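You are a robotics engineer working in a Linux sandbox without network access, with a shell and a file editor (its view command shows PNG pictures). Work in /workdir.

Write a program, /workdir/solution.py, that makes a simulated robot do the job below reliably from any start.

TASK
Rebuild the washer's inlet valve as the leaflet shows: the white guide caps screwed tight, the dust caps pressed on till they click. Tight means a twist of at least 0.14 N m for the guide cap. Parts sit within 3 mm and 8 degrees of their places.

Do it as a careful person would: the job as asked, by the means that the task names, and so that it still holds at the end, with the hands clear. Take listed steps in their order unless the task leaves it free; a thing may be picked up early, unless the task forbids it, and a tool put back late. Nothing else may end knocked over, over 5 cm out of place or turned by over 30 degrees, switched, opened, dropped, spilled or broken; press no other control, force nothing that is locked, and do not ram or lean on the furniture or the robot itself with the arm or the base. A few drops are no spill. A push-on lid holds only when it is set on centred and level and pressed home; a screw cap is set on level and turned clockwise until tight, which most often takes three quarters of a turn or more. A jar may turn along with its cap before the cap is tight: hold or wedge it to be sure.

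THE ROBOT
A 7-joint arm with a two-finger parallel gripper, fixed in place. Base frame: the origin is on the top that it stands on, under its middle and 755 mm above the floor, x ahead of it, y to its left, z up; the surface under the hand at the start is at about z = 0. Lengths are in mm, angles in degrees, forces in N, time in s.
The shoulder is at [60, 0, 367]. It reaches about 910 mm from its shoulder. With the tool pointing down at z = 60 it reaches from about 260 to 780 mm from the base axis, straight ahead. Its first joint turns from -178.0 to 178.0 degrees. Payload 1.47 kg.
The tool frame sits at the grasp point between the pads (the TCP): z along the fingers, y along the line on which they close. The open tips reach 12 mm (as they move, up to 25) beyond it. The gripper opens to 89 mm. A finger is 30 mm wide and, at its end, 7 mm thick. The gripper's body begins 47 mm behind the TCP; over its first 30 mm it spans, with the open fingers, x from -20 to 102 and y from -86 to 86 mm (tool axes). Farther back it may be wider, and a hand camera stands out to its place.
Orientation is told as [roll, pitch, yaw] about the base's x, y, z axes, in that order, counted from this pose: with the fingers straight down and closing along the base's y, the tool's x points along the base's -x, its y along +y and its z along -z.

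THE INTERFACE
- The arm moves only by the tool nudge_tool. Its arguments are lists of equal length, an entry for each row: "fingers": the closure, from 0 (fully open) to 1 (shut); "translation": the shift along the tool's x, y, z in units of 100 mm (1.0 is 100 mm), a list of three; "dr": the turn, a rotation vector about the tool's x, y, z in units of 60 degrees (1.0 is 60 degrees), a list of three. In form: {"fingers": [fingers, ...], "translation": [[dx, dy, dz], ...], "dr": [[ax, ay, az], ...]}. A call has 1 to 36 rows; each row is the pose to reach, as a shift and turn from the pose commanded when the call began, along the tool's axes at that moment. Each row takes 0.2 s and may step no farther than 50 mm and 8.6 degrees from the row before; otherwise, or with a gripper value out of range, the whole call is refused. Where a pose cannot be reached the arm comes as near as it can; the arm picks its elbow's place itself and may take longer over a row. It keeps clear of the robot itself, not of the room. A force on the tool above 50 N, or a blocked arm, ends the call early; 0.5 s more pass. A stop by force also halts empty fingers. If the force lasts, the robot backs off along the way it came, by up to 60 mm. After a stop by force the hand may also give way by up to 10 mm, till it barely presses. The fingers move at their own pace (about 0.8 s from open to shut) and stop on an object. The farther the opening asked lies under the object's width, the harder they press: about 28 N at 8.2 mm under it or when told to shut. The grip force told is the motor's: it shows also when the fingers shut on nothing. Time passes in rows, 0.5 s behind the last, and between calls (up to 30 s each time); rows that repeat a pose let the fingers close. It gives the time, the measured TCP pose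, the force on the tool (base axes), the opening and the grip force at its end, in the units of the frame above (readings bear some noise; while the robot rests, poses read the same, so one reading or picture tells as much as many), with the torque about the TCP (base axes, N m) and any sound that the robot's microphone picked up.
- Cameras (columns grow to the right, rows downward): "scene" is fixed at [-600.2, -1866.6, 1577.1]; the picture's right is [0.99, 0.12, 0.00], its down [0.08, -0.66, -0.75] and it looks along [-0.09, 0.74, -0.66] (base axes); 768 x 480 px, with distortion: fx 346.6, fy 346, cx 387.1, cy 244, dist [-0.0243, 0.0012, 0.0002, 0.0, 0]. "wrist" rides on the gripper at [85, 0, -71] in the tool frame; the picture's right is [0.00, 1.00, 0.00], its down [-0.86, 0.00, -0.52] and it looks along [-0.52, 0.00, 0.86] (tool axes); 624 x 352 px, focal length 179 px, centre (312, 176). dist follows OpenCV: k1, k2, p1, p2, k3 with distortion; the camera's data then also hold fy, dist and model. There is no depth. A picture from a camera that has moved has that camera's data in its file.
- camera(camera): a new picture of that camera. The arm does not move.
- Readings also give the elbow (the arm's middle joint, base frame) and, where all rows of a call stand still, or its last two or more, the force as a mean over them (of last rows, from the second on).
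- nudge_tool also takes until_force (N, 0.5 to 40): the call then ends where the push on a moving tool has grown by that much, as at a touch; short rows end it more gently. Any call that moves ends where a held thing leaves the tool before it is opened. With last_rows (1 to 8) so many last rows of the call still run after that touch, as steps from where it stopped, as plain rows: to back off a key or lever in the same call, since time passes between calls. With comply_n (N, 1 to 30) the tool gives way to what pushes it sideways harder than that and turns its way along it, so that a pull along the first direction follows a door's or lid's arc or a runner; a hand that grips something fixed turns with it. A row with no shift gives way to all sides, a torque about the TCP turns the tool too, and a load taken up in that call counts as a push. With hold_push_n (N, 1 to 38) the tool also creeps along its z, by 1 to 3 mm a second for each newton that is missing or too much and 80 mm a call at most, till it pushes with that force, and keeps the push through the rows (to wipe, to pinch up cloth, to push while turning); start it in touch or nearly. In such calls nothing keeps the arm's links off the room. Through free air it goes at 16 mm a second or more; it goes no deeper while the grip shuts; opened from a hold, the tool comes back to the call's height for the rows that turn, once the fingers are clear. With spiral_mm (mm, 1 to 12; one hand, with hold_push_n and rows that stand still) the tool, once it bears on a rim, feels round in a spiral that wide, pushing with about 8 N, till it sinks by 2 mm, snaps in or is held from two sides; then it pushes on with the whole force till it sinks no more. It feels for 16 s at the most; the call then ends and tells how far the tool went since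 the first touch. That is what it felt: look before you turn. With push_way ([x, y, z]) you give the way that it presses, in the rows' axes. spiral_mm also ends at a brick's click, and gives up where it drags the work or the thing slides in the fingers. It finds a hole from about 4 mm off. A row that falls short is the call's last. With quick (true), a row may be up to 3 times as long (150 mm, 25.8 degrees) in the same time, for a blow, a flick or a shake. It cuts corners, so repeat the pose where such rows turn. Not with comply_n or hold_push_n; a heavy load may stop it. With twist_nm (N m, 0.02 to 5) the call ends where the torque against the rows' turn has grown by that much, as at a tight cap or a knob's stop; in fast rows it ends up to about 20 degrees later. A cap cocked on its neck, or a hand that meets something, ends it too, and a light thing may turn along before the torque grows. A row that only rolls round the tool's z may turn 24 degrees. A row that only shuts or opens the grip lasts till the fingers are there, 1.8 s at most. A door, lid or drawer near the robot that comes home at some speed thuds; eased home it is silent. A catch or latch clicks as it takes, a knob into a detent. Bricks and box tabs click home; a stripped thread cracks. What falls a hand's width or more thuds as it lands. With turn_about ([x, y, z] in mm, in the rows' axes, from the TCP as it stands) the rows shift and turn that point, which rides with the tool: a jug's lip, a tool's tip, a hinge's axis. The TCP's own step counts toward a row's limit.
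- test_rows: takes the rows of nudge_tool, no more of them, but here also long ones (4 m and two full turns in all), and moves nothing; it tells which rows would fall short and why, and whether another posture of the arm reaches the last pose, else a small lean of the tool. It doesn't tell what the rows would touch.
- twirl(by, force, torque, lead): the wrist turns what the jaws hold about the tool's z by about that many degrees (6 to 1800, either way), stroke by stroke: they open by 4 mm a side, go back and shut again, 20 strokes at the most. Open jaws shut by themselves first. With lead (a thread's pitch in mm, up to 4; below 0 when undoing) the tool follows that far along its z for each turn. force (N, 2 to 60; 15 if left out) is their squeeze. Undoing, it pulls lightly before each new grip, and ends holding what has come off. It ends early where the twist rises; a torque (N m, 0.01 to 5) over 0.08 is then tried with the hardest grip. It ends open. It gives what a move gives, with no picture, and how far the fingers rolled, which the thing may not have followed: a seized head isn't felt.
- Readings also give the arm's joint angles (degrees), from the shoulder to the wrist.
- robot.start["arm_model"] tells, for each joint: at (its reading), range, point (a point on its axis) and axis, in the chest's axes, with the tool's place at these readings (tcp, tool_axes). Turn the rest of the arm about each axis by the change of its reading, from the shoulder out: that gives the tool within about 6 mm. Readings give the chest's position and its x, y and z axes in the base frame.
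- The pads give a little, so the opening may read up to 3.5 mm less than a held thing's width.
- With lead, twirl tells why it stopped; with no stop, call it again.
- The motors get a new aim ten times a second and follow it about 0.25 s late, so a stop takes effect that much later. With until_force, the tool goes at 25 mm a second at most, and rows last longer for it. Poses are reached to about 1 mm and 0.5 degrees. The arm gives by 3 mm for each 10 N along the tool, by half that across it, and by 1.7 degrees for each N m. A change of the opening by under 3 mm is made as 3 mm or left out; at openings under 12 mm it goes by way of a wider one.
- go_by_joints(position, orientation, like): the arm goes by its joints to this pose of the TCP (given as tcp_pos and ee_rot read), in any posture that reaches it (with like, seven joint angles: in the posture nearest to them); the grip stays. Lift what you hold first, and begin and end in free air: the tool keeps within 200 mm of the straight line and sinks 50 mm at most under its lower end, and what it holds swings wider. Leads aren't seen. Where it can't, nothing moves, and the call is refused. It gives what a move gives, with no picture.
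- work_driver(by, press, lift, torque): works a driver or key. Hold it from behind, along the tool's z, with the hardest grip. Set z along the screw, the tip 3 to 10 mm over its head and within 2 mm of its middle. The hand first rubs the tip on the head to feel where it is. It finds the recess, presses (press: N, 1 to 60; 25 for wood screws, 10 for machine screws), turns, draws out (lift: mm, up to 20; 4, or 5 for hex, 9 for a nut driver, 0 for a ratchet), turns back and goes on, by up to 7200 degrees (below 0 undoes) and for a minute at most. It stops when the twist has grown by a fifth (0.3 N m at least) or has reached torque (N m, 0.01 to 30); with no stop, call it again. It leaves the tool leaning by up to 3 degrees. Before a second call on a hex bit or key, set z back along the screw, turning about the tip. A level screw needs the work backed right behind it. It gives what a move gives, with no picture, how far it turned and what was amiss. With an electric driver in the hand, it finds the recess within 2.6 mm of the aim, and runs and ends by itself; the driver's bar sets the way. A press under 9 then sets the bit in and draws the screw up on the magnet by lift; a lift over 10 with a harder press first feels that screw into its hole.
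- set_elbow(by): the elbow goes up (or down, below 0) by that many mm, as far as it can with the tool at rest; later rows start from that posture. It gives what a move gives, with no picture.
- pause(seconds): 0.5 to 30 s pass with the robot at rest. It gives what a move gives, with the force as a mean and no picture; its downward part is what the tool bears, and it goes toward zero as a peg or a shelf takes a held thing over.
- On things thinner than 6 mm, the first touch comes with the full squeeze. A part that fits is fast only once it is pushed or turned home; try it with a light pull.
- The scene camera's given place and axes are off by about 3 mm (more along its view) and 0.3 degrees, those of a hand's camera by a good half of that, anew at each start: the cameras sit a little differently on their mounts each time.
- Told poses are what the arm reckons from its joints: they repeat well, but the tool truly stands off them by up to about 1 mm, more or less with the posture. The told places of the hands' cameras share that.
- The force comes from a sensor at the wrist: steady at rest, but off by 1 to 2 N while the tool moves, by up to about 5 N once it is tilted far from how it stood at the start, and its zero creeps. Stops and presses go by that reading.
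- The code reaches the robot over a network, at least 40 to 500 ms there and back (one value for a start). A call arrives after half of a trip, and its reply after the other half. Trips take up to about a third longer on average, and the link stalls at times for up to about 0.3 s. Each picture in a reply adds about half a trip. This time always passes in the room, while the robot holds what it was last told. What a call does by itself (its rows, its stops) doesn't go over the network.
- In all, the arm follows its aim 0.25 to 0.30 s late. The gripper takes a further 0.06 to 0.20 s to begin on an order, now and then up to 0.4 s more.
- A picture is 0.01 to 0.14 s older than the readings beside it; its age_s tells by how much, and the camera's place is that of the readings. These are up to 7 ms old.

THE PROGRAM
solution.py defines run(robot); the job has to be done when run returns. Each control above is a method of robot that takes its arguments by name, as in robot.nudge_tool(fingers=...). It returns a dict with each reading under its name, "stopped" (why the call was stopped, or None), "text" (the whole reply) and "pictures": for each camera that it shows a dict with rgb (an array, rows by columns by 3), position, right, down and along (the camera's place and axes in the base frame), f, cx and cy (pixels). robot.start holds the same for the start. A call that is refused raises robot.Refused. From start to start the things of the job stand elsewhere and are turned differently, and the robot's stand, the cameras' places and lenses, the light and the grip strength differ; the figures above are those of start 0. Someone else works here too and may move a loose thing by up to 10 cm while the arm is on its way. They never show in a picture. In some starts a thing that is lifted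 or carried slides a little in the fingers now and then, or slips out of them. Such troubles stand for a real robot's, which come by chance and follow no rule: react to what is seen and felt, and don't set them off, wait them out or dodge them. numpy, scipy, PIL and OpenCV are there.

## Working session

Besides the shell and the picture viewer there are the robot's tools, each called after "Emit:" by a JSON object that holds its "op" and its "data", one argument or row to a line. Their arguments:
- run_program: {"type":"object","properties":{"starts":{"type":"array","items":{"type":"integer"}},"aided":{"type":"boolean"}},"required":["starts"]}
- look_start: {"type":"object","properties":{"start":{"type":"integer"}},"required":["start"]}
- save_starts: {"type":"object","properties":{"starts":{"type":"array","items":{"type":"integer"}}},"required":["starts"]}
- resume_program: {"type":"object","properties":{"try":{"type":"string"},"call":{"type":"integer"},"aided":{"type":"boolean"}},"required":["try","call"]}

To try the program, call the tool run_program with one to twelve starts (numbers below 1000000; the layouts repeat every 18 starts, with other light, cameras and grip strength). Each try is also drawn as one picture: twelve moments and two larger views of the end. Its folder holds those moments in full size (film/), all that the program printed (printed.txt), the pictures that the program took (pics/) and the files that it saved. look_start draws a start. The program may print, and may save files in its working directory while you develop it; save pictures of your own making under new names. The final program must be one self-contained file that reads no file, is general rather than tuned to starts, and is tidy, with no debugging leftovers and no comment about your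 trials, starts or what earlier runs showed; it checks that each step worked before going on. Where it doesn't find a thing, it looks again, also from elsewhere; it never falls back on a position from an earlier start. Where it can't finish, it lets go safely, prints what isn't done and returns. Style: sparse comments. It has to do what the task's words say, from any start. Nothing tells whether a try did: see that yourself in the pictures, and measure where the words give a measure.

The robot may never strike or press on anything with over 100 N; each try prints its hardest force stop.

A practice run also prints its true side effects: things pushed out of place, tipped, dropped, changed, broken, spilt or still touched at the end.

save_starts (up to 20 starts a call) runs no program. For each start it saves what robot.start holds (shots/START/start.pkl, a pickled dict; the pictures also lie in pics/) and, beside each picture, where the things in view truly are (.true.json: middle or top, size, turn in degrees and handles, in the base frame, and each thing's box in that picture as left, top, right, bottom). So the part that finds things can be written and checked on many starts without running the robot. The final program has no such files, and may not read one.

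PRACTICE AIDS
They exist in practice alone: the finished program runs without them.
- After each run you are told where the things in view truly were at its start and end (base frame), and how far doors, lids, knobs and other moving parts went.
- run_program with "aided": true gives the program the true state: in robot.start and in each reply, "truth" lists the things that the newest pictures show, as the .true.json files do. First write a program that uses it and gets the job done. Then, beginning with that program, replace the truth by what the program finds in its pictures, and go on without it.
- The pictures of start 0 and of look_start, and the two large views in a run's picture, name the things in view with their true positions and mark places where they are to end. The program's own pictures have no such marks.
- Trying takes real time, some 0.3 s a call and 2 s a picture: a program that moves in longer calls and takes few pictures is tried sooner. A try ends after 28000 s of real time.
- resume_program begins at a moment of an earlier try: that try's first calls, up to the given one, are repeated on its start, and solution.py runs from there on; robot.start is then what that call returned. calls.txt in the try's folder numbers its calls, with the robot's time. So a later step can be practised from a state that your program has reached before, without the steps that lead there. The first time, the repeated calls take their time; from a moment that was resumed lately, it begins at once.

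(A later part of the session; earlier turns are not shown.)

View /workdir/runs/002_start1/pics/000_wrist.png

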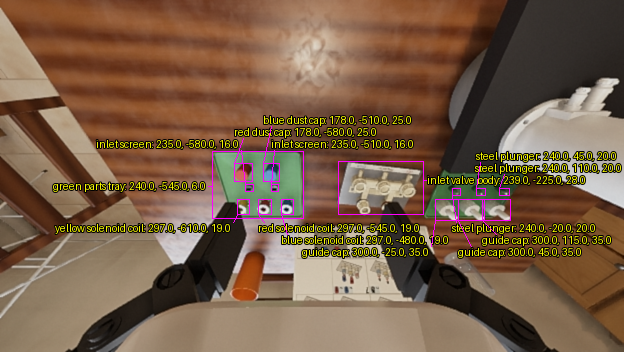

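```bash
cd /workdir; ls -R runs | head; python3 -c "
from PIL import Image
Image.open('shots/9/pics/000_wrist.png').crop((60,0,624,160)).rotate(180).resize((564*3,160*3),Image.LANCZOS).save('v/c.png')
"; sed -n '/== 9/,/== 10/p' /tmp/all.txt;  sed -n '/== 16/,/== 18/p' /tmp/all.txt
```

```text
runs:
002_start1

runs/002_start1:
pics

runs/002_start1/pics:
000_scene.json
000_scene.png
000_wrist.json
== 9 [347.8, -366.0, 283.2] [0.0, 0.0, 0.0] [-51.9, 2.0, 0.1, 122.1, 0.0, 55.9, 128.1] [0.0, 0.1, 367.1]
   scene (480, 768, 3) [-2164.  -2655.1   465.1] 355.9 [-0.0243  0.0012  0.0002  0.      0.    ]
   wrist (352, 624, 3) [ 262.8 -366.7  353.4] 178.6 None
      inlet valve body [289.0, -290.0, 28.0] [200.0, 136.0, 56.0] -89.0
      valve diaphragm [230.0, 60.0, 13.0] [20.0, 20.0, 16.0] -90.0
      steel plunger [290.0, 60.0, 20.0] [9.0, 9.0, 30.0] -90.0
      red solenoid coil [347.0, -595.0, 19.0] [31.0, 34.0, 28.0] -90.0
      valve diaphragm [230.0, -5.0, 13.0] [20.0, 20.0, 16.0] -90.0
      steel plunger [290.0, -5.0, 20.0] [9.0, 9.0, 30.0] -90.0
      yellow solenoid coil [347.0, -660.0, 19.0] [31.0, 34.0, 28.0] -90.0
      valve diaphragm [230.0, -70.0, 13.0] [20.0, 20.0, 16.0] -90.0
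      steel plunger [290.0, -70.0, 20.0] [9.0, 9.0, 30.0] -90.0
      blue solenoid coil [347.0, -530.0, 19.0] [31.0, 34.0, 28.0] -90.0
      inlet screen [285.0, -560.0, 16.0] [18.0, 18.0, 22.0] -90.0
      inlet screen [285.0, -630.0, 16.0] [18.0, 18.0, 22.0] -90.0
      guide cap [350.0, 65.0, 35.0] [38.0, 38.0, 60.0] -90.0
      guide cap [350.0, -5.0, 35.0] [38.0, 38.0, 60.0] -90.0
      guide cap [350.0, -75.0, 35.0] [38.0, 38.0, 60.0] -90.0
      red dust cap [228.0, -630.0, 25.0] [32.0, 32.0, 39.0] -90.0
== 10 [43.5, -361.3, 307.8] [0.1, 0.2, 0.2] [-97.6, -19.7, 4.7, 139.9, 1.6, 59.8, 85.9] [-0.0, -0.0, 367.1]
== 16 [401.9, -229.6, 339.3] [0.0, 0.0, 0.1] [-41.0, -11.5, 6.7, 127.1, 1.5, 64.3, 144.9] [0.1, -0.1, 366.9]
   scene (480, 768, 3) [-1888.6 -2646.1   551.8] 348.8 [-0.0243  0.0012  0.0002  0.      0.    ]
   wrist (352, 624, 3) [ 317.  -229.3  409.8] 178.6 None
      inlet valve body [270.0, -300.0, 28.0] [200.0, 136.0, 56.0] -90.0
      valve diaphragm [230.0, 60.0, 13.0] [20.0, 20.0, 16.0] -90.0
      steel plunger [290.0, 60.0, 20.0] [9.0, 9.0, 30.0] -90.0
      red solenoid coil [347.0, -595.0, 19.0] [31.0, 34.0, 28.0] -90.0
      valve diaphragm [230.0, -5.0, 13.0] [20.0, 20.0, 16.0] -90.0
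      steel plunger [290.0, -5.0, 20.0] [9.0, 9.0, 30.0] -90.0
      yellow solenoid coil [347.0, -660.0, 19.0] [31.0, 34.0, 28.0] -90.0
      valve diaphragm [230.0, -70.0, 13.0] [20.0, 20.0, 16.0] -90.0
      steel plunger [290.0, -70.0, 20.0] [9.0, 9.0, 30.0] -90.0
      blue solenoid coil [347.0, -530.0, 19.0] [31.0, 34.0, 28.0] -90.0
      inlet screen [285.0, -560.0, 16.0] [18.0, 18.0, 22.0] -90.0
      inlet screen [285.0, -630.0, 16.0] [18.0, 18.0, 22.0] -90.0
      guide cap [350.0, 65.0, 35.0] [38.0, 38.0, 60.0] -90.0
      guide cap [350.0, -5.0, 35.0] [38.0, 38.0, 60.0] -90.0
      guide cap [350.0, -75.0, 35.0] [38.0, 38.0, 60.0] -90.0
      red dust cap [228.0, -630.0, 25.0] [32.0, 32.0, 39.0] -90.0
== 17 [94.1, -429.3, 349.0] [0.0, 0.0, 0.0] [-88.4, -8.2, 2.8, 122.1, 0.4, 66.0, 94.1] [0.1, 0.3, 367.1]
   scene (480, 768, 3) [ -760.4 -2390.9   574.5] 342.7 [-0.0243  0.0012  0.0002  0.      0.    ]
   wrist (352, 624, 3) [   9.3 -429.2  419.5] 178.6 None
      inlet valve body [270.0, -300.0, 28.0] [200.0, 136.0, 56.0] -90.0
      valve diaphragm [230.0, 60.0, 13.0] [20.0, 20.0, 16.0] -90.0
      steel plunger [290.0, 60.0, 20.0] [9.0, 9.0, 30.0] -90.0
      red solenoid coil [347.0, -595.0, 19.0] [31.0, 34.0, 28.0] -90.0
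      valve diaphragm [230.0, -5.0, 13.0] [20.0, 20.0, 16.0] -90.0
      steel plunger [290.0, -5.0, 20.0] [9.0, 9.0, 30.0] -90.0
      yellow solenoid coil [347.0, -660.0, 19.0] [31.0, 34.0, 28.0] -90.0
      valve diaphragm [230.0, -70.0, 13.0] [20.0, 20.0, 16.0] -90.0
      blue solenoid coil [347.0, -530.0, 19.0] [31.0, 34.0, 28.0] -90.0
      inlet screen [285.0, -560.0, 16.0] [18.0, 18.0, 22.0] -90.0
      inlet screen [285.0, -630.0, 16.0] [18.0, 18.0, 22.0] -90.0
      guide cap [350.0, 65.0, 35.0] [38.0, 38.0, 60.0] -90.0
      guide cap [350.0, -5.0, 35.0] [38.0, 38.0, 60.0] -90.0
      guide cap [350.0, -75.0, 35.0] [38.0, 38.0, 60.0] -90.0
      red dust cap [228.0, -630.0, 25.0] [32.0, 32.0, 39.0] -90.0
      blue dust cap [228.0, -560.0, 25.0] [32.0, 32.0, 39.0] -90.0
```

View /workdir/v/c.png

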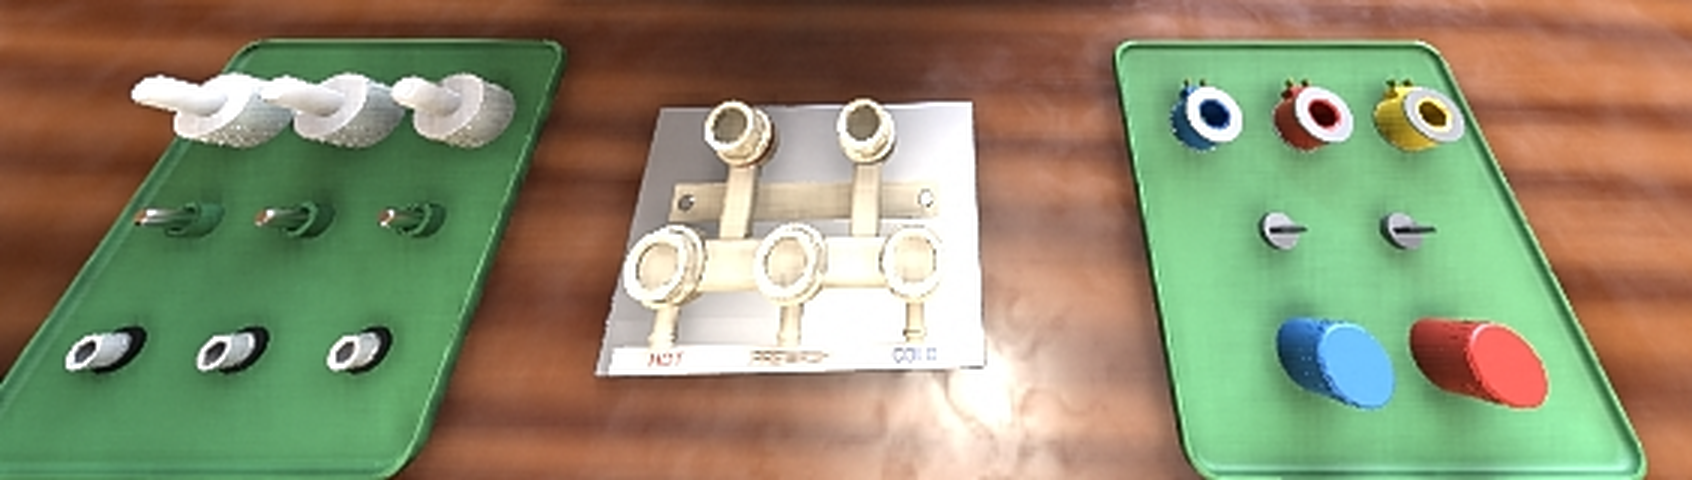

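```bash
cd /workdir; mkdir -p dev; cat > dev/base.py <<'EOF'
import math, time, pickle
import numpy as np
import cv2
from scipy.spatial.transform import Rotation as Rot

R0 = np.diag([-1.0, 1.0, -1.0])

def rot(rpy):
    return Rot.from_euler('xyz', rpy, degrees=True).as_matrix() @ R0

def rpy_of(R):
    return Rot.from_matrix(R @ R0.T).as_euler('xyz', degrees=True)

class Arm:
    def __init__(s, robot):
        s.r = robot
        s.last = robot.start
        s.grip = 1 - robot.start['finger_gap'] / 88.8
        s.grip = min(1, max(0, s.grip))
    @property
    def p(s): return np.array(s.last['tcp_pos'], float)
    @property
    def R(s): return rot(s.last['ee_rot'])
    def rows(s, p, R, step=40, dstep=8):
        d = s.R.T @ (np.array(p, float) - s.p)
        w = Rot.from_matrix(s.R.T @ R).as_rotvec(degrees=True)
        n = max(1, math.ceil(np.linalg.norm(d) / step), math.ceil(np.linalg.norm(w) / dstep))
        return [(d * k / n / 100).tolist() for k in range(1, n + 1)], [(w * k / n / 60).tolist() for k in range(1, n + 1)]
    def move(s, p, rpy=None, step=40, hold=1, grip=None, **kw):
        R = s.R if rpy is None else rot(rpy)
        if grip is not None: s.grip = grip
        t, w = s.rows(p, R, step)
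        t += [t[-1]] * hold; w += [w[-1]] * hold
        t = t[:36]; w = w[:36]
        s.last = s.r.nudge_tool(fingers=[s.grip] * len(t), translation=t, dr=w, **kw)
        return s.last
    def test(s, p, rpy):
        t, w = s.rows(p, rot(rpy), 4000, 720)
        return s.r.test_rows(fingers=[s.grip] * len(t), translation=t, dr=w)
    def show(s, tag=''):
        l = s.last
        print(tag, l['clock'], l['tcp_pos'], l['ee_rot'], 'F', l['force'], 'T', l['wrist_torque'], 'gap', l['finger_gap'], l['finger_force'], 'J', l['joint angles'], l['stopped'], list(l.get('pictures', {})))
EOF
cat > dev/e1.py <<'EOF'
def run(robot):
    a = Arm(robot)
    print(robot.start.keys())
    for t in robot.start.get('truth', []): print(t)
    r = a.move([300, -236, 290], [0, 0, 0]); print(r['text']); print(r.keys())
    for p in [(180, 45), (180, 110), (180, -20), (240, 45), (300, 45), (200, -236), (178, -580), (297, -610), (347,-660)]:
        for yaw in [0, 90, -90, 179]:
            r = a.test([p[0], p[1], 20], [0, 0, yaw])
            print(p, yaw, r['text'])
    shots = []
    def shot(tag):
        r = robot.camera(camera='wrist')
        a.show(tag)
        shots.append((tag, r))
    a.move([420, -150, 260], [0, -25, 0]); shot('leaf1')
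    a.move([400, -250, 220], [0, -15, 0]); shot('leaf2')
    a.move([400, -350, 220], [0, -15, 0]); shot('leaf3')
    a.move([300, -236, 150], [0, 0, 0]); shot('body')
    a.move([250, -236, 100], [0, 0, 0]); shot('body2')
    a.move([290, -545, 100], [0, 0, 0]); shot('tray2')
    a.move([290, -545, 60], [0, 0, 0]); shot('tray2')
    a.move([290, -545, 130], [0, 0, 0])
    a.move([310, -200, 130], [0, 0, 0])
    a.move([310, 45, 110], [0, 0, 0]); shot('tray1')
    pickle.dump(shots, open('shots.pkl', 'wb'))
EOF
cat dev/base.py dev/e1.py > solution.py
```

```text
(no output)
```

Emit:
{"op": "run_program", "data": {
  "starts": [0],
  "aided": true
}}

```text
start 0: the program ran to its end; ended at 26 s after 55 calls; force stops 0; side effects: none; picture: runs/003_start0/film.png
truly, at the start (base frame, mm): inlet valve body middle [237.0, -236.0, 28.0], turned -96.0 degrees; red solenoid coil middle [297.0, -545.0, 19.0], turned -90.0 degrees; yellow solenoid coil middle [297.0, -610.0, 19.0], turned -90.0 degrees; blue solenoid coil middle [297.0, -480.0, 19.0], turned -90.0 degrees; guide cap middle [300.0, 115.0, 35.0], turned -90.0 degrees; guide cap middle [300.0, 45.0, 35.0], turned -90.0 degrees; guide cap middle [300.0, -25.0, 35.0], turned -90.0 degrees; red dust cap middle [178.0, -580.0, 25.0], turned -90.0 degrees; blue dust cap middle [178.0, -510.0, 25.0], turned -90.0 degrees; inlet valve leaflet middle [490.0, -250.0, 133.0], turned -90.0 degrees; sparkling water jug middle [580.0, 120.0, 65.0], turned 0.0 degrees; green parts tray middle [240.0, 45.0, 8.0], turned -90.0 degrees
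truly, at the end (base frame, mm): inlet valve body middle [237.0, -236.0, 28.0], turned -96.0 degrees; valve diaphragm middle [180.0, 110.0, 13.0], turned -90.0 degrees; steel plunger middle [240.0, 110.0, 20.0], turned -90.0 degrees; red solenoid coil middle [297.0, -545.0, 19.0], turned -90.0 degrees; valve diaphragm middle [180.0, 45.0, 13.0], turned -90.0 degrees; steel plunger middle [240.0, 45.0, 20.0], turned -90.0 degrees; yellow solenoid coil middle [297.0, -610.0, 19.0], turned -90.0 degrees; valve diaphragm middle [180.0, -20.0, 13.0], turned -90.0 degrees; steel plunger middle [240.0, -20.0, 20.0], turned -90.0 degrees; blue solenoid coil middle [297.0, -480.0, 19.0], turned -90.0 degrees; guide cap middle [300.0, 115.0, 35.0], turned -90.0 degrees; guide cap middle [300.0, 45.0, 35.0], turned -90.0 degrees; guide cap middle [300.0, -25.0, 35.0], turned -90.0 degrees; red dust cap middle [178.0, -580.0, 25.0], turned -90.0 degrees; blue dust cap middle [178.0, -510.0, 25.0], turned -90.0 degrees; green parts tray middle [240.0, 45.0, 8.0], turned -90.0 degrees
y 202.0 mm and 46.0 degrees; another posture of the arm reaches the last pose)
(240, 45) 179 every row is in reach
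(300, 45) 0 every row is in reach
(300, 45) 90 every row is in reach
(300, 45) -90 would fall short: row 1 (row 1: the arm would meet the robot's body; short by 189.0 mm and 44.0 degrees; another posture of the arm reaches the last pose)
(300, 45) 179 every row is in reach
(200, -236) 0 every row is in reach
(200, -236) 90 every row is in reach
(200, -236) -90 every row is in reach
(200, -236) 179 every row is in reach
(178, -580) 0 every row is in reach
(178, -580) 90 every row is in reach
(178, -580) -90 every row is in reach
(178, -580) 179 every row is in reach
(297, -610) 0 every row is in reach
(297, -610) 90 every row is in reach
(297, -610) -90 every row is in reach
(297, -610) 179 every row is in reach
(347, -660) 0 every row is in reach
(347, -660) 90 every row is in reach
(347, -660) -90 would fall short: row 1 (row 1: joint 7 at its end (1 is at the shoulder); short by 33.0 mm and 6.0 degrees; no clear posture reaches the last pose from here; it does with the tool turned by [-11.0, -11.0, 0.0] degrees about the base axes)
(347, -660) 179 every row is in reach
leaf1 8.3 [420.8, -150.4, 259.9] [-0.1, -24.9, 0.0] F [0.3, 0.2, 0.8] T [-0.02, 0.09, -0.02] gap 88.8 0.1 J [-93.8, -51.0, 63.6, 152.8, 76.3, 59.0, 100.3] None []
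leaf2 10.0 [400.1, -250.2, 219.4] [0.4, -15.0, 0.1] F [0.0, 0.0, 0.5] T [0.0, 0.02, -0.01] gap 88.8 0.1 J [-124.3, -39.0, 81.1, 141.2, 65.8, 55.3, 93.1] None []
leaf3 11.6 [399.7, -349.8, 221.1] [-0.2, -15.0, -0.3] F [0.0, 0.1, 0.4] T [-0.01, 0.02, -0.02] gap 88.8 0.1 J [-153.0, -36.1, 97.1, 127.1, 62.1, 56.0, 88.1] None []
body 13.7 [299.2, -236.5, 149.5] [-0.4, -0.2, -0.1] F [0.1, -0.1, 0.1] T [0.03, 0.02, -0.01] gap 88.8 0.2 J [-126.5, -43.3, 87.9, 151.4, 61.9, 50.8, 91.4] None []
body2 15.2 [250.1, -235.1, 99.9] [0.1, 0.3, -0.1] F [0.1, -0.2, 0.0] T [0.03, 0.03, 0.0] gap 88.8 0.0 J [-137.1, -39.9, 99.7, 156.3, 71.2, 41.8, 79.8] None []
tray2 17.4 [279.6, -446.5, 99.4] [0.3, 0.2, 0.5] F [-0.1, 0.0, 0.0] T [0.0, -0.02, -0.01] gap 88.8 0.0 J [-175.4, -93.4, 91.1, 115.2, 93.3, 90.6, 68.8] None []
tray2 18.6 [279.6, -446.3, 99.4] [0.3, 0.0, 0.4] F [-0.2, 0.0, -0.1] T [0.0, -0.03, -0.02] gap 88.8 0.1 J [-175.4, -93.2, 91.2, 115.4, 93.3, 90.6, 68.8] None []
tray1 25.2 [310.3, -81.5, 120.3] [-0.2, -0.1, -0.1] F [-0.2, 0.0, 0.1] T [-0.01, -0.03, -0.01] gap 88.8 0.2 J [-68.3, -16.3, 61.0, 168.8, 37.3, 23.6, 136.8] None []
```

```bash
cd /workdir; ls -R runs/003_start0 | head -60; cat runs/003_start0/printed.txt | cut -c1-260 | head -70; tail -30 runs/003_start0/calls.txt | cut -c1-250
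```

```text
runs/003_start0:
calls.txt
film
film.png
pics
printed.txt
shots.pkl
solution.py

runs/003_start0/film:
00_0s.png
01_0s.png
02_5s.png
03_5s.png
04_12s.png
05_12s.png
06_17s.png
07_17s.png
08_25s.png
09_25s.png
10_26s.png
11_26s.png

runs/003_start0/pics:
000_scene.json
000_scene.png
000_wrist.json
000_wrist.png
040_wrist.json
040_wrist.png
042_wrist.json
042_wrist.png
045_wrist.json
045_wrist.png
047_wrist.json
047_wrist.png
049_wrist.json
049_wrist.png
052_wrist.json
052_wrist.png
054_wrist.json
054_wrist.png
059_wrist.json
059_wrist.png
dict_keys(['stopped', 'text', 'clock', 'tcp_pos', 'ee_rot', 'force', 'wrist_torque', 'finger_gap', 'finger_force', 'joint angles', 'elbow', 'chest position', 'chest axes', 'truth', 'pictures', 'arm_model'])
{'name': 'inlet valve body', 'centre': [237.0, -236.0, 28.0], 'size': [200.0, 136.0, 56.0], 'yaw': -96.0, 'tilt': 0, 'foot_top_z': [0.0, 56.0]}
{'name': 'red solenoid coil', 'centre': [297.0, -545.0, 19.0], 'size': [31.0, 34.0, 28.0], 'yaw': -90.0, 'tilt': 0, 'foot_top_z': [5.0, 33.0]}
{'name': 'yellow solenoid coil', 'centre': [297.0, -610.0, 19.0], 'size': [31.0, 34.0, 28.0], 'yaw': -90.0, 'tilt': 0, 'foot_top_z': [5.0, 33.0]}
{'name': 'blue solenoid coil', 'centre': [297.0, -480.0, 19.0], 'size': [31.0, 34.0, 28.0], 'yaw': -90.0, 'tilt': 0, 'foot_top_z': [5.0, 33.0]}
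{'name': 'guide cap', 'centre': [300.0, 115.0, 35.0], 'size': [38.0, 38.0, 60.0], 'yaw': -90.0, 'tilt': 0, 'foot_top_z': [5.0, 65.0]}
{'name': 'guide cap', 'centre': [300.0, 45.0, 35.0], 'size': [38.0, 38.0, 60.0], 'yaw': -90.0, 'tilt': 0, 'foot_top_z': [5.0, 65.0]}
{'name': 'guide cap', 'centre': [300.0, -25.0, 35.0], 'size': [38.0, 38.0, 60.0], 'yaw': -90.0, 'tilt': 0, 'foot_top_z': [5.0, 65.0]}
{'name': 'red dust cap', 'centre': [178.0, -580.0, 25.0], 'size': [32.0, 32.0, 39.0], 'yaw': -90.0, 'tilt': 0, 'foot_top_z': [5.0, 44.0]}
{'name': 'blue dust cap', 'centre': [178.0, -510.0, 25.0], 'size': [32.0, 32.0, 39.0], 'yaw': -90.0, 'tilt': 0, 'foot_top_z': [5.0, 44.0]}
{'name': 'inlet valve leaflet', 'centre': [490.0, -250.0, 133.0], 'size': [420.0, 193.0, 265.0], 'yaw': -90.0, 'tilt': 0, 'foot_top_z': [0.0, 265.0]}
{'name': 'sparkling water jug', 'centre': [580.0, 120.0, 65.0], 'size': [115.0, 72.0, 130.0], 'yaw': 0.0, 'tilt': 0, 'foot_top_z': [0.0, 130.0], 'handles': [[630.0, 120.0, 75.0]]}
{'name': 'green parts tray', 'centre': [240.0, 45.0, 8.0], 'size': [220.0, 220.0, 16.0], 'yaw': -90.0, 'tilt': 0, 'foot_top_z': [0.0, 16.0]}
clock: 2.0
tcp_pos: [299.0, -236.0, 290.0]
ee_rot: [0.0, -0.1, 0.1]
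force: [0.0, -0.1, 0.1]
wrist_torque: [0.02, 0.01, -0.01]
finger_gap: 88.8
finger_force: 0.0
joint angles: [-112.3, -48.7, 57.9, 143.4, 41.8, 73.1, 99.5]
elbow: [177.9, 170.0, 581.0]
joints allow a turn about the tool's z of: [90.0, -310.0]
chest position: [0.0, -0.2, 366.9]
chest axes: [[1.0, 0.0, 0.0], [0.0, 1.0, 0.0], [0.0, 0.0, 1.0]]
dict_keys(['stopped', 'text', 'clock', 'tcp_pos', 'ee_rot', 'force', 'wrist_torque', 'finger_gap', 'finger_force', 'joint angles', 'elbow', "joints allow a turn about the tool's z of", 'chest position', 'chest axes', 'truth', 'pictures'])
(180, 45) 0 would fall short: row 1 (row 1: joint 4, 7 at its end (1 is at the shoulder); short by 192.0 mm and 0.0 degrees; no clear posture reaches the last pose from here; it does with the tool turned by [-21.0, 21.0, 0.0] degrees about the base axes)
(180, 45) 90 would fall short: row 1 (row 1: the arm would meet the robot's body; short by 184.0 mm and 41.0 degrees; no clear posture reaches the last pose from here)
(180, 45) -90 would fall short: row 1 (row 1: the arm would meet the robot's body; short by 222.0 mm and 49.0 degrees; no clear posture reaches the last pose from here)
(180, 45) 179 would fall short: row 1 (row 1: the arm would meet the robot's body; short by 183.0 mm and 81.0 degrees; no clear posture reaches the last pose from here; it does with the tool turned by [-10.0, 11.0, 0.0] degrees about the base axes)
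(180, 110) 0 would fall short: row 1 (row 1: joint 4, 7 at its end (1 is at the shoulder); short by 238.0 mm and 0.0 degrees; no clear posture reaches the last pose from here; it does with the tool turned by [0.0, 15.0, 0.0] degrees about the base axes)
(180, 110) 90 would fall short: row 1 (row 1: the arm would meet the robot's body; short by 218.0 mm and 43.0 degrees; no clear posture reaches the last pose from here)
(180, 110) -90 would fall short: row 1 (row 1: the arm would meet the robot's body; short by 276.0 mm and 55.0 degrees; no clear posture reaches the last pose from here)
(180, 110) 179 would fall short: row 1 (row 1: joint 4 at its end (1 is at the shoulder); short by 187.0 mm and 73.0 degrees; no clear posture reaches the last pose from here; it does with the tool turned by [-10.0, 11.0, 0.0] degrees about the base axes)
(180, -20) 0 would fall short: row 1 (row 1: joint 4, 7 at its end (1 is at the shoulder); short by 138.0 mm and 0.0 degrees; no clear posture reaches the last pose from here)
(180, -20) 90 would fall short: row 1 (row 1: the arm would meet the robot's body; short by 141.0 mm and 35.0 degrees; no clear posture reaches the last pose from here)
(180, -20) -90 would fall short: row 1 (row 1: the arm would meet the robot's body; short by 177.0 mm and 44.0 degrees; no clear posture reaches the last pose from here)
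(180, -20) 179 would fall short: row 1 (row 1: the arm would meet the robot's body; short by 126.0 mm and 62.0 degrees; no clear posture reaches the last pose from here; it does with the tool turned by [-10.0, 11.0, 0.0] degrees about the base axes)
(240, 45) 0 would fall short: row 1 (row 1: joint 4, 7 at its end (1 is at the shoulder); short by 124.0 mm and 0.0 degrees; no clear posture reaches the last pose from here; it does with the tool turned by [-11.0, 11.0, 0.0] degrees about the base axes)
(240, 45) 90 every row is in reach
(240, 45) -90 would fall short: row 1 (row 1: the arm would meet the robot's body; short by 202.0 mm and 46.0 degrees; another posture of the arm reaches the last pose)
(240, 45) 179 every row is in reach
(300, 45) 0 every row is in reach
(300, 45) 90 every row is in reach
(300, 45) -90 would fall short: row 1 (row 1: the arm would meet the robot's body; short by 189.0 mm and 44.0 degrees; another posture of the arm reaches the last pose)
(300, 45) 179 every row is in reach
(200, -236) 0 every row is in reach
(200, -236) 90 every row is in reach
(200, -236) -90 every row is in reach
(200, -236) 179 every row is in reach
(178, -580) 0 every row is in reach
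(178, -580) 90 every row is in reach
(178, -580) -90 every row is in reach
(178, -580) 179 every row is in reach
(297, -610) 0 every row is in reach
(297, -610) 90 every row is in reach
(297, -610) -90 every row is in reach
(297, -610) 179 every row is in reach
(347, -660) 0 every row is in reach
(347, -660) 90 every row is in reach
(347, -660) -90 would fall short: row 1 (row 1: joint 7 at its end (1 is at the shoulder); short by 33.0 mm and 6.0 degrees; no clear posture reaches the last pose from here; it does with the tool turned by [-11.0, -11.0, 0.0] degrees about the base axes)
(347, -660) 179 every row is in reach
leaf1 8.3 [420.8, -150.4, 259.9] [-0.1, -24.9, 0.0] F [0.3, 0.2, 0.8] T [-0.02, 0.09, -0.02] gap 88.8 0.1 J [-93.8, -51.0, 63.6, 152.8, 76.3, 59.0, 100.3] None []
leaf2 10.0 [400.1, -250.2, 219.4] [0.4, -15.0, 0.1] F [0.0, 0.0, 0.5] T [0.0, 0.02, -0.01] gap 88.8 0.1 J [-124.3, -39.0, 81.1, 141.2, 65.8, 55.3, 93.1] None []
leaf3 11.6 [399.7, -349.8, 221.1] [-0.2, -15.0, -0.3] F [0.0, 0.1, 0.4] T [-0.01, 0.02, -0.02] gap 88.8 0.1 J [-153.0, -36.1, 97.1, 127.1, 62.1, 56.0, 88.1] None []
body 13.7 [299.2, -236.5, 149.5] [-0.4, -0.2, -0.1] F [0.1, -0.1, 0.1] T [0.03, 0.02, -0.01] gap 88.8 0.2 J [-126.5, -43.3, 87.9, 151.4, 61.9, 50.8, 91.4] None []
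body2 15.2 [250.1, -235.1, 99.9] [0.1, 0.3, -0.1] F [0.1, -0.2, 0.0] T [0.03, 0.03, 0.0] gap 88.8 0.0 J [-137.1, -39.9, 99.7, 156.3, 71.2, 41.8, 79.8] None []
tray2 17.4 [279.6, -446.5, 99.4] [0.3, 0.2, 0.5] F [-0.1, 0.0, 0.0] T [0.0, -0.02, -0.01] gap 88.8 0.0 J [-175.4, -93.4, 91.1, 115.2, 93.3, 90.6, 68.8] None []
tray2 18.6 [279.6, -446.3, 99.4] [0.3, 0.0, 0.4] F [-0.2, 0.0, -0.1] T [0.0, -0.03, -0.02] gap 88.8 0.1 J [-175.4, -93.2, 91.2, 115.4, 93.3, 90.6, 68.8] None []
tray1 25.2 [310.3, -81.5, 120.3] [-0.2, -0.1, -0.1] F [-0.2, 0.0, 0.1] T [-0.01, -0.03, -0.01] gap 88.8 0.2 J [-68.3, -16.3, 61.0, 168.8, 37.3, 23.6, 136.8] None []
26 5.2 s test_rows
27 5.4 s test_rows
28 5.5 s test_rows
29 5.6 s test_rows
30 5.8 s test_rows
31 5.9 s test_rows
32 6.0 s test_rows
33 6.1 s test_rows
34 6.3 s test_rows
35 6.4 s test_rows
36 6.5 s test_rows
37 6.7 s test_rows
38 8.3 s nudge_tool
39 8.4 s camera
40 10.0 s nudge_tool
41 10.1 s camera
42 11.6 s nudge_tool
43 11.8 s camera
44 13.7 s nudge_tool
45 13.8 s camera
46 15.2 s nudge_tool
47 15.3 s camera
48 17.4 s nudge_tool
49 17.6 s camera
50 18.6 s nudge_tool
51 18.7 s camera
52 19.6 s nudge_tool
53 21.9 s nudge_tool
54 25.2 s nudge_tool
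55 25.4 s camera
```

View /workdir/runs/003_start0/film.png

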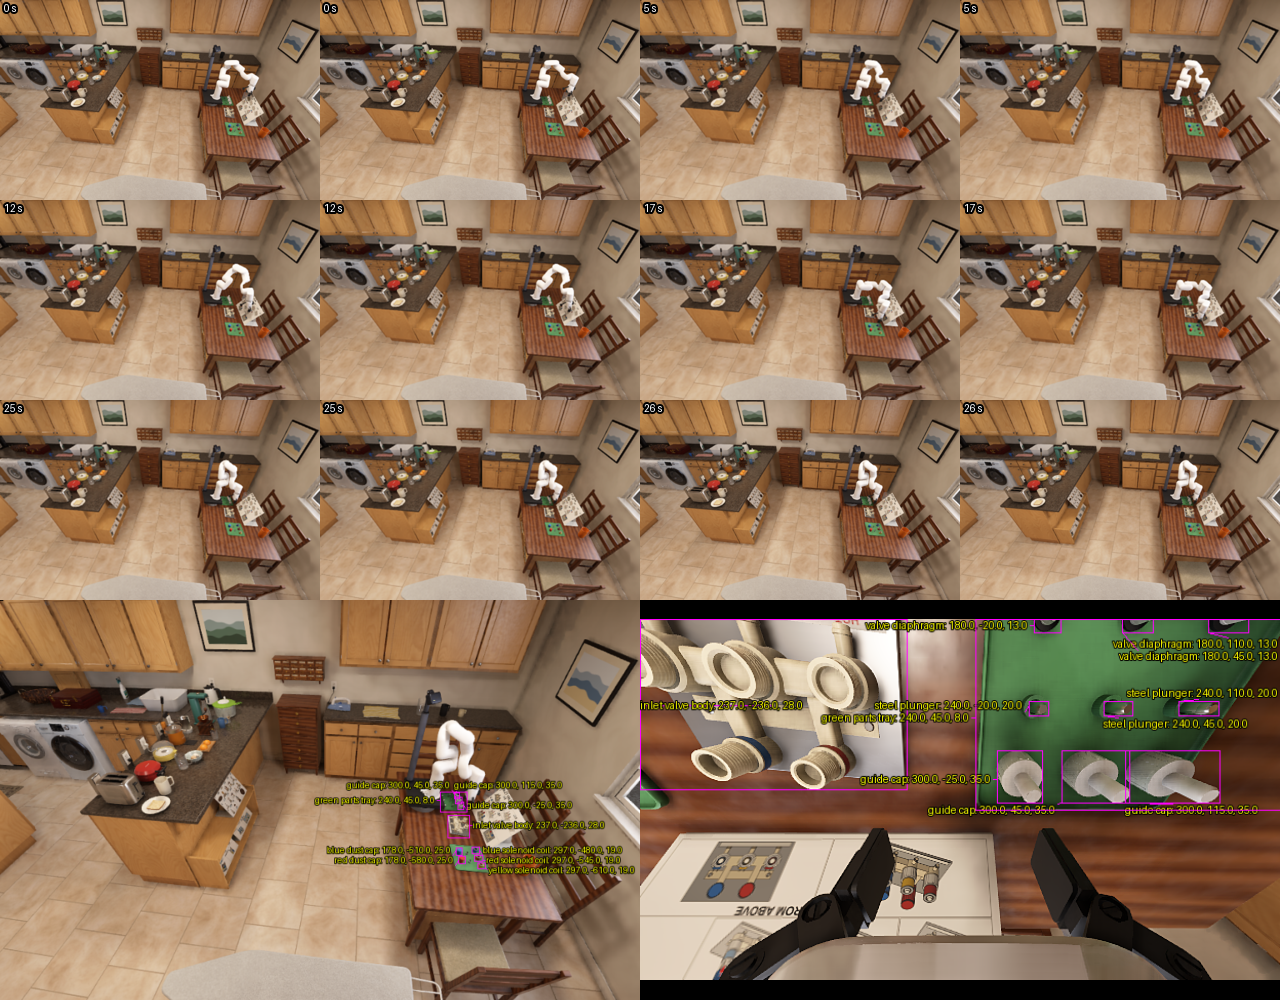

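```bash
cd /workdir; cat > dev/view.py <<'EOF'
import sys
from PIL import Image
def sheet(files, out, cols=2, scale=1.5, rot=180, crop=None):
    ims=[Image.open(f) if isinstance(f,str) else Image.fromarray(f) for f in files]
    if crop: ims=[i.crop(crop) for i in ims]
    ims=[i.rotate(rot).resize((int(i.width*scale),int(i.height*scale)),Image.LANCZOS) for i in ims]
    w,h=ims[0].size; rows=(len(ims)+cols-1)//cols
    W=Image.new('RGB',(w*cols,h*rows))
    for k,i in enumerate(ims): W.paste(i,((k%cols)*w,(k//cols)*h))
    W.save(out)
EOF
python3 -c "
import sys; sys.path.insert(0,'dev')
from view import *
d='runs/003_start0/pics/'
sheet([d+'%03d_wrist.png'%i for i in (40,42,45)],'v/a.png',1,3,crop=(60,60,560,270))
sheet([d+'%03d_wrist.png'%i for i in (47,49,52,59)],'v/b.png',2,1.6)
"
```

```text
(no output)
```

View /workdir/v/a.png

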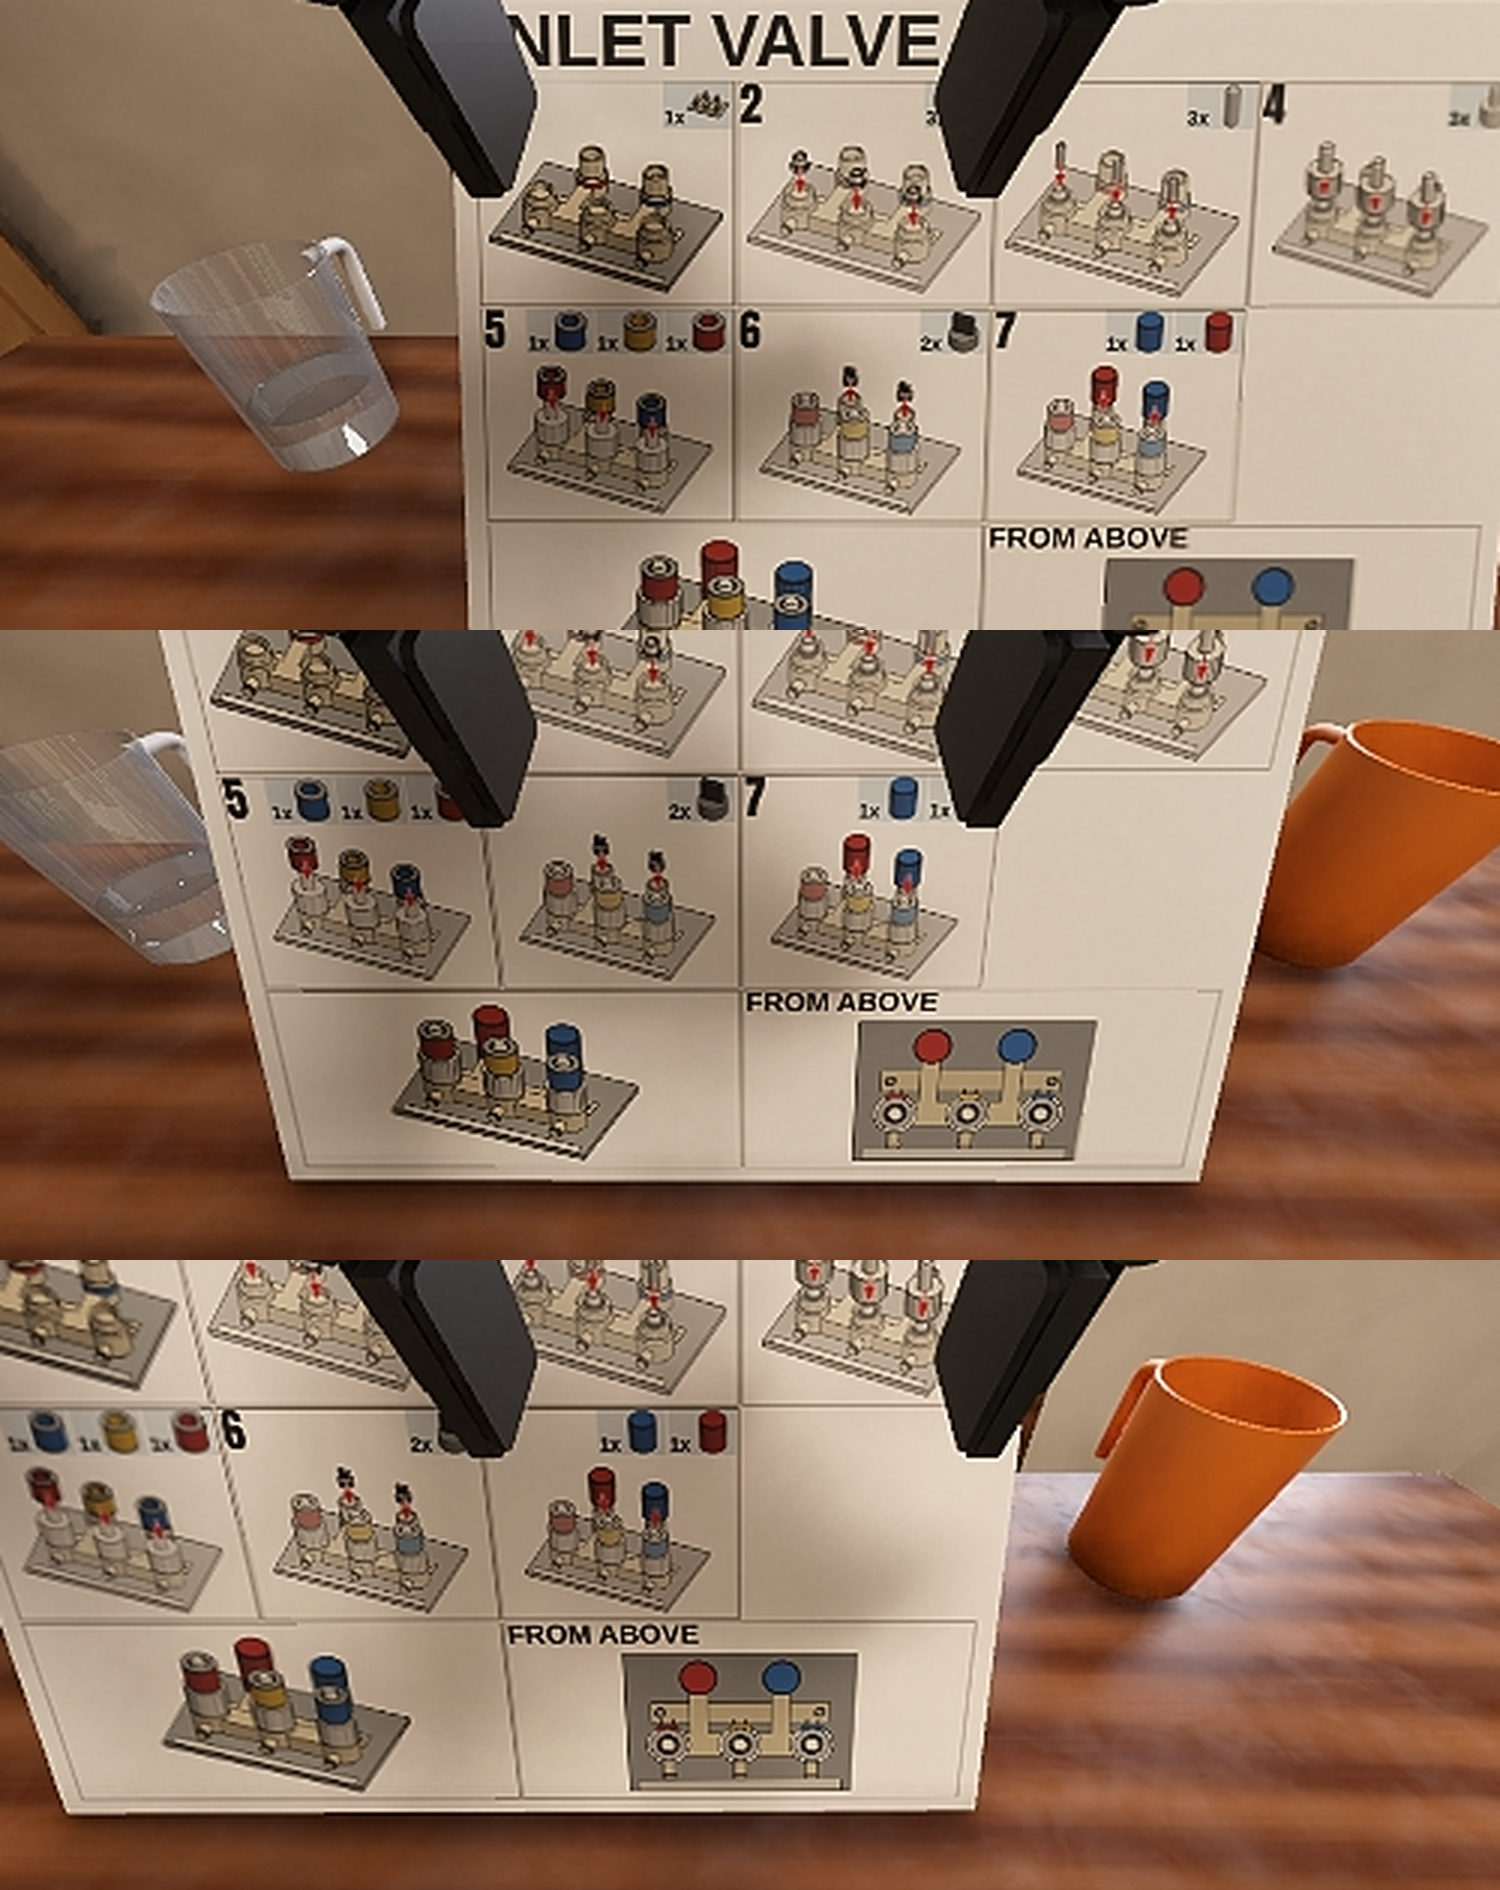

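View /workdir/v/b.png

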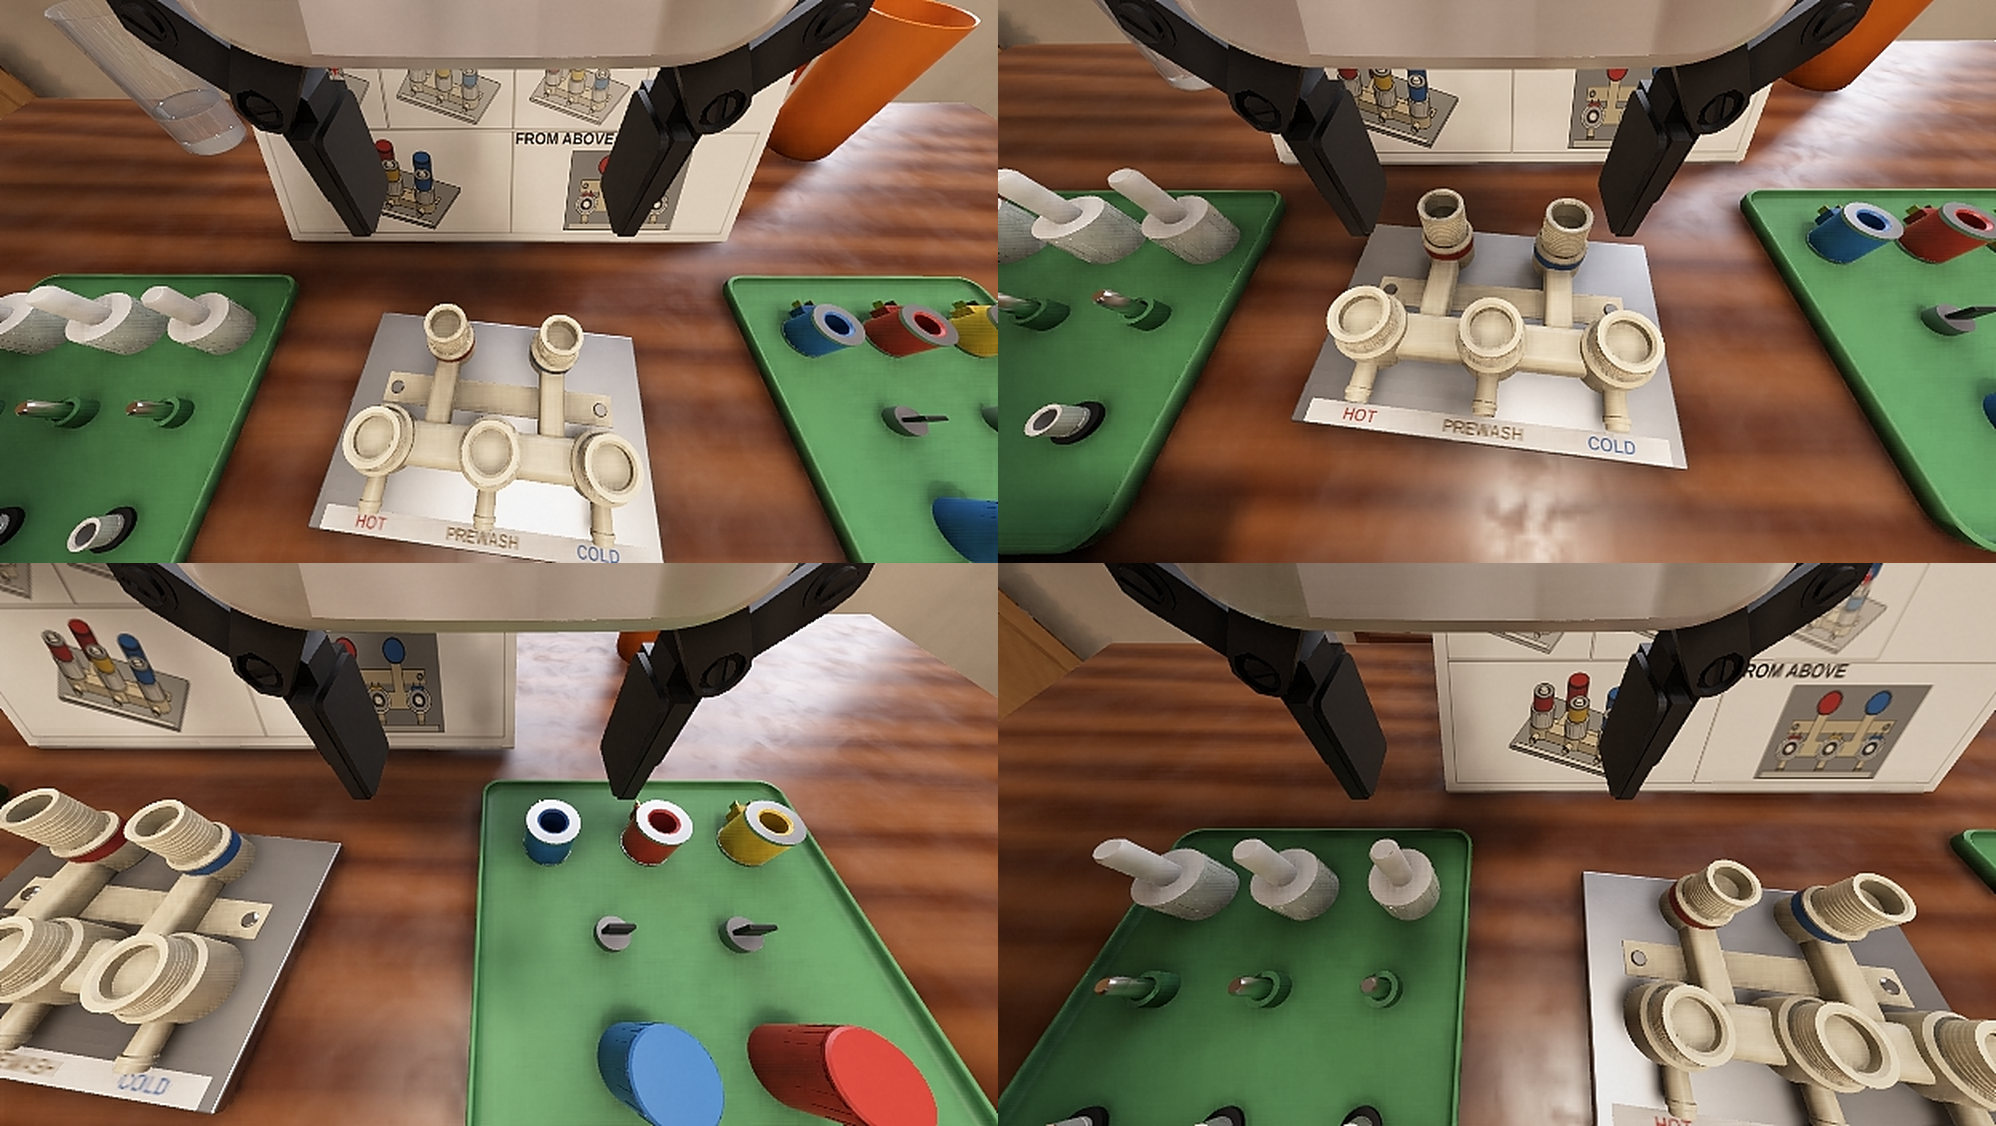

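```bash
cd /workdir; cat > dev/e2.py <<'EOF'
def run(robot):
    a = Arm(robot)
    shots = []
    def shot(tag):
        r = robot.camera(camera='wrist')
        a.show(tag)
        shots.append((tag, r))
    def joints(p, o, like=None):
        kw = {} if like is None else {'like': like}
        try:
            a.last = robot.go_by_joints(position=p, orientation=o, **kw)
            a.show('J')
        except robot.Refused as e:
            print('refused', p, o, e)
    a.move([380, -150, 300], [0, 0, 0])
    joints([330, -230, 280], [0, 0, 0], [-40, -10, 0, 130, 0, 60, 140])
    print(a.last['text'])
    for k in range(8):
        a.move([330, -236, 200], [0, 0, 0]); a.show('fine')
    for k in range(5):
        a.move([330.3, -236.3, 200], [0, 0, 0], hold=0); a.show('fine')
    for y in (-110, -200, -300):
        a.move([455, y, 175], [0, -30, 0]); shot('leaf')
    for y in (-340, -160):
        a.move([395, y, 90], [0, -12, 0]); shot('leaf')
    a.move([300, -236, 130], [0, 0, 0]); shot('body')
    for yaw in (-45, -90, -135, -180):
        a.move([237, -236, 110], [0, 0, yaw]); shot('body')
    a.move([237, -236, 110], [0, 0, -90])
    a.move([237, -236, 110], [0, 0, 0])
    for yaw in (45, 90):
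        a.move([237, -236, 110], [0, 0, yaw]); shot('body')
    a.move([237, -236, 110], [0, 0, 0])
    a.move([215, -236, 70], [0, 0, 0]); shot('body')
    a.move([285, -236, 80], [0, 0, 0]); shot('body')
    a.move([285, -236, 120], [0, 0, 0])
    a.move([300, -545, 120], [0, 0, 0]); shot('tray2')
    a.move([300, -545, 60], [0, 0, 0]); shot('tray2')
    a.move([240, -545, 65], [0, 0, 0]); shot('tray2')
    a.move([170, -545, 70], [0, 0, 0]); shot('tray2')
    a.move([260, -500, 70], [0, 0, -90]); shot('tray2')
    a.move([330, -545, 60], [0, 0, -90]); shot('tray2')
    a.move([330, -545, 60], [0, 0, -170]); shot('tray2')
    a.move([330, -545, 130], [0, 0, -90])
    a.move([330, -400, 130], [0, 0, 0]); a.show()
    a.move([330, -100, 130], [0, 15, 0]); a.show()
    a.move([330, 45, 130], [0, 15, 0]); shot('tray1')
    for p in [(180, 45), (180, 110), (180, -20), (180, -70), (180, 160), (240, -5), (240, 45), (300, -5), (230, -5)]:
        for pitch in [0, 10, 15, 20, 25, 30, 35]:
            r = a.test([p[0], p[1], 30], [0, pitch, 0])
            r2 = a.test([p[0], p[1], 110], [0, pitch, 0])
            print(p, pitch, r['text'][:130], '|', r2['text'][:100])
            if r['text'].startswith('every') and r2['text'].startswith('every'): break
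    a.move([260, 45, 110], [0, 25, 0]); shot('tray1')
    a.move([200, 45, 70], [0, 30, 0]); shot('tray1')
    pickle.dump(shots, open('shots.pkl', 'wb'))
EOF
cat dev/base.py dev/e2.py > solution.py
```

```text
(no output)
```

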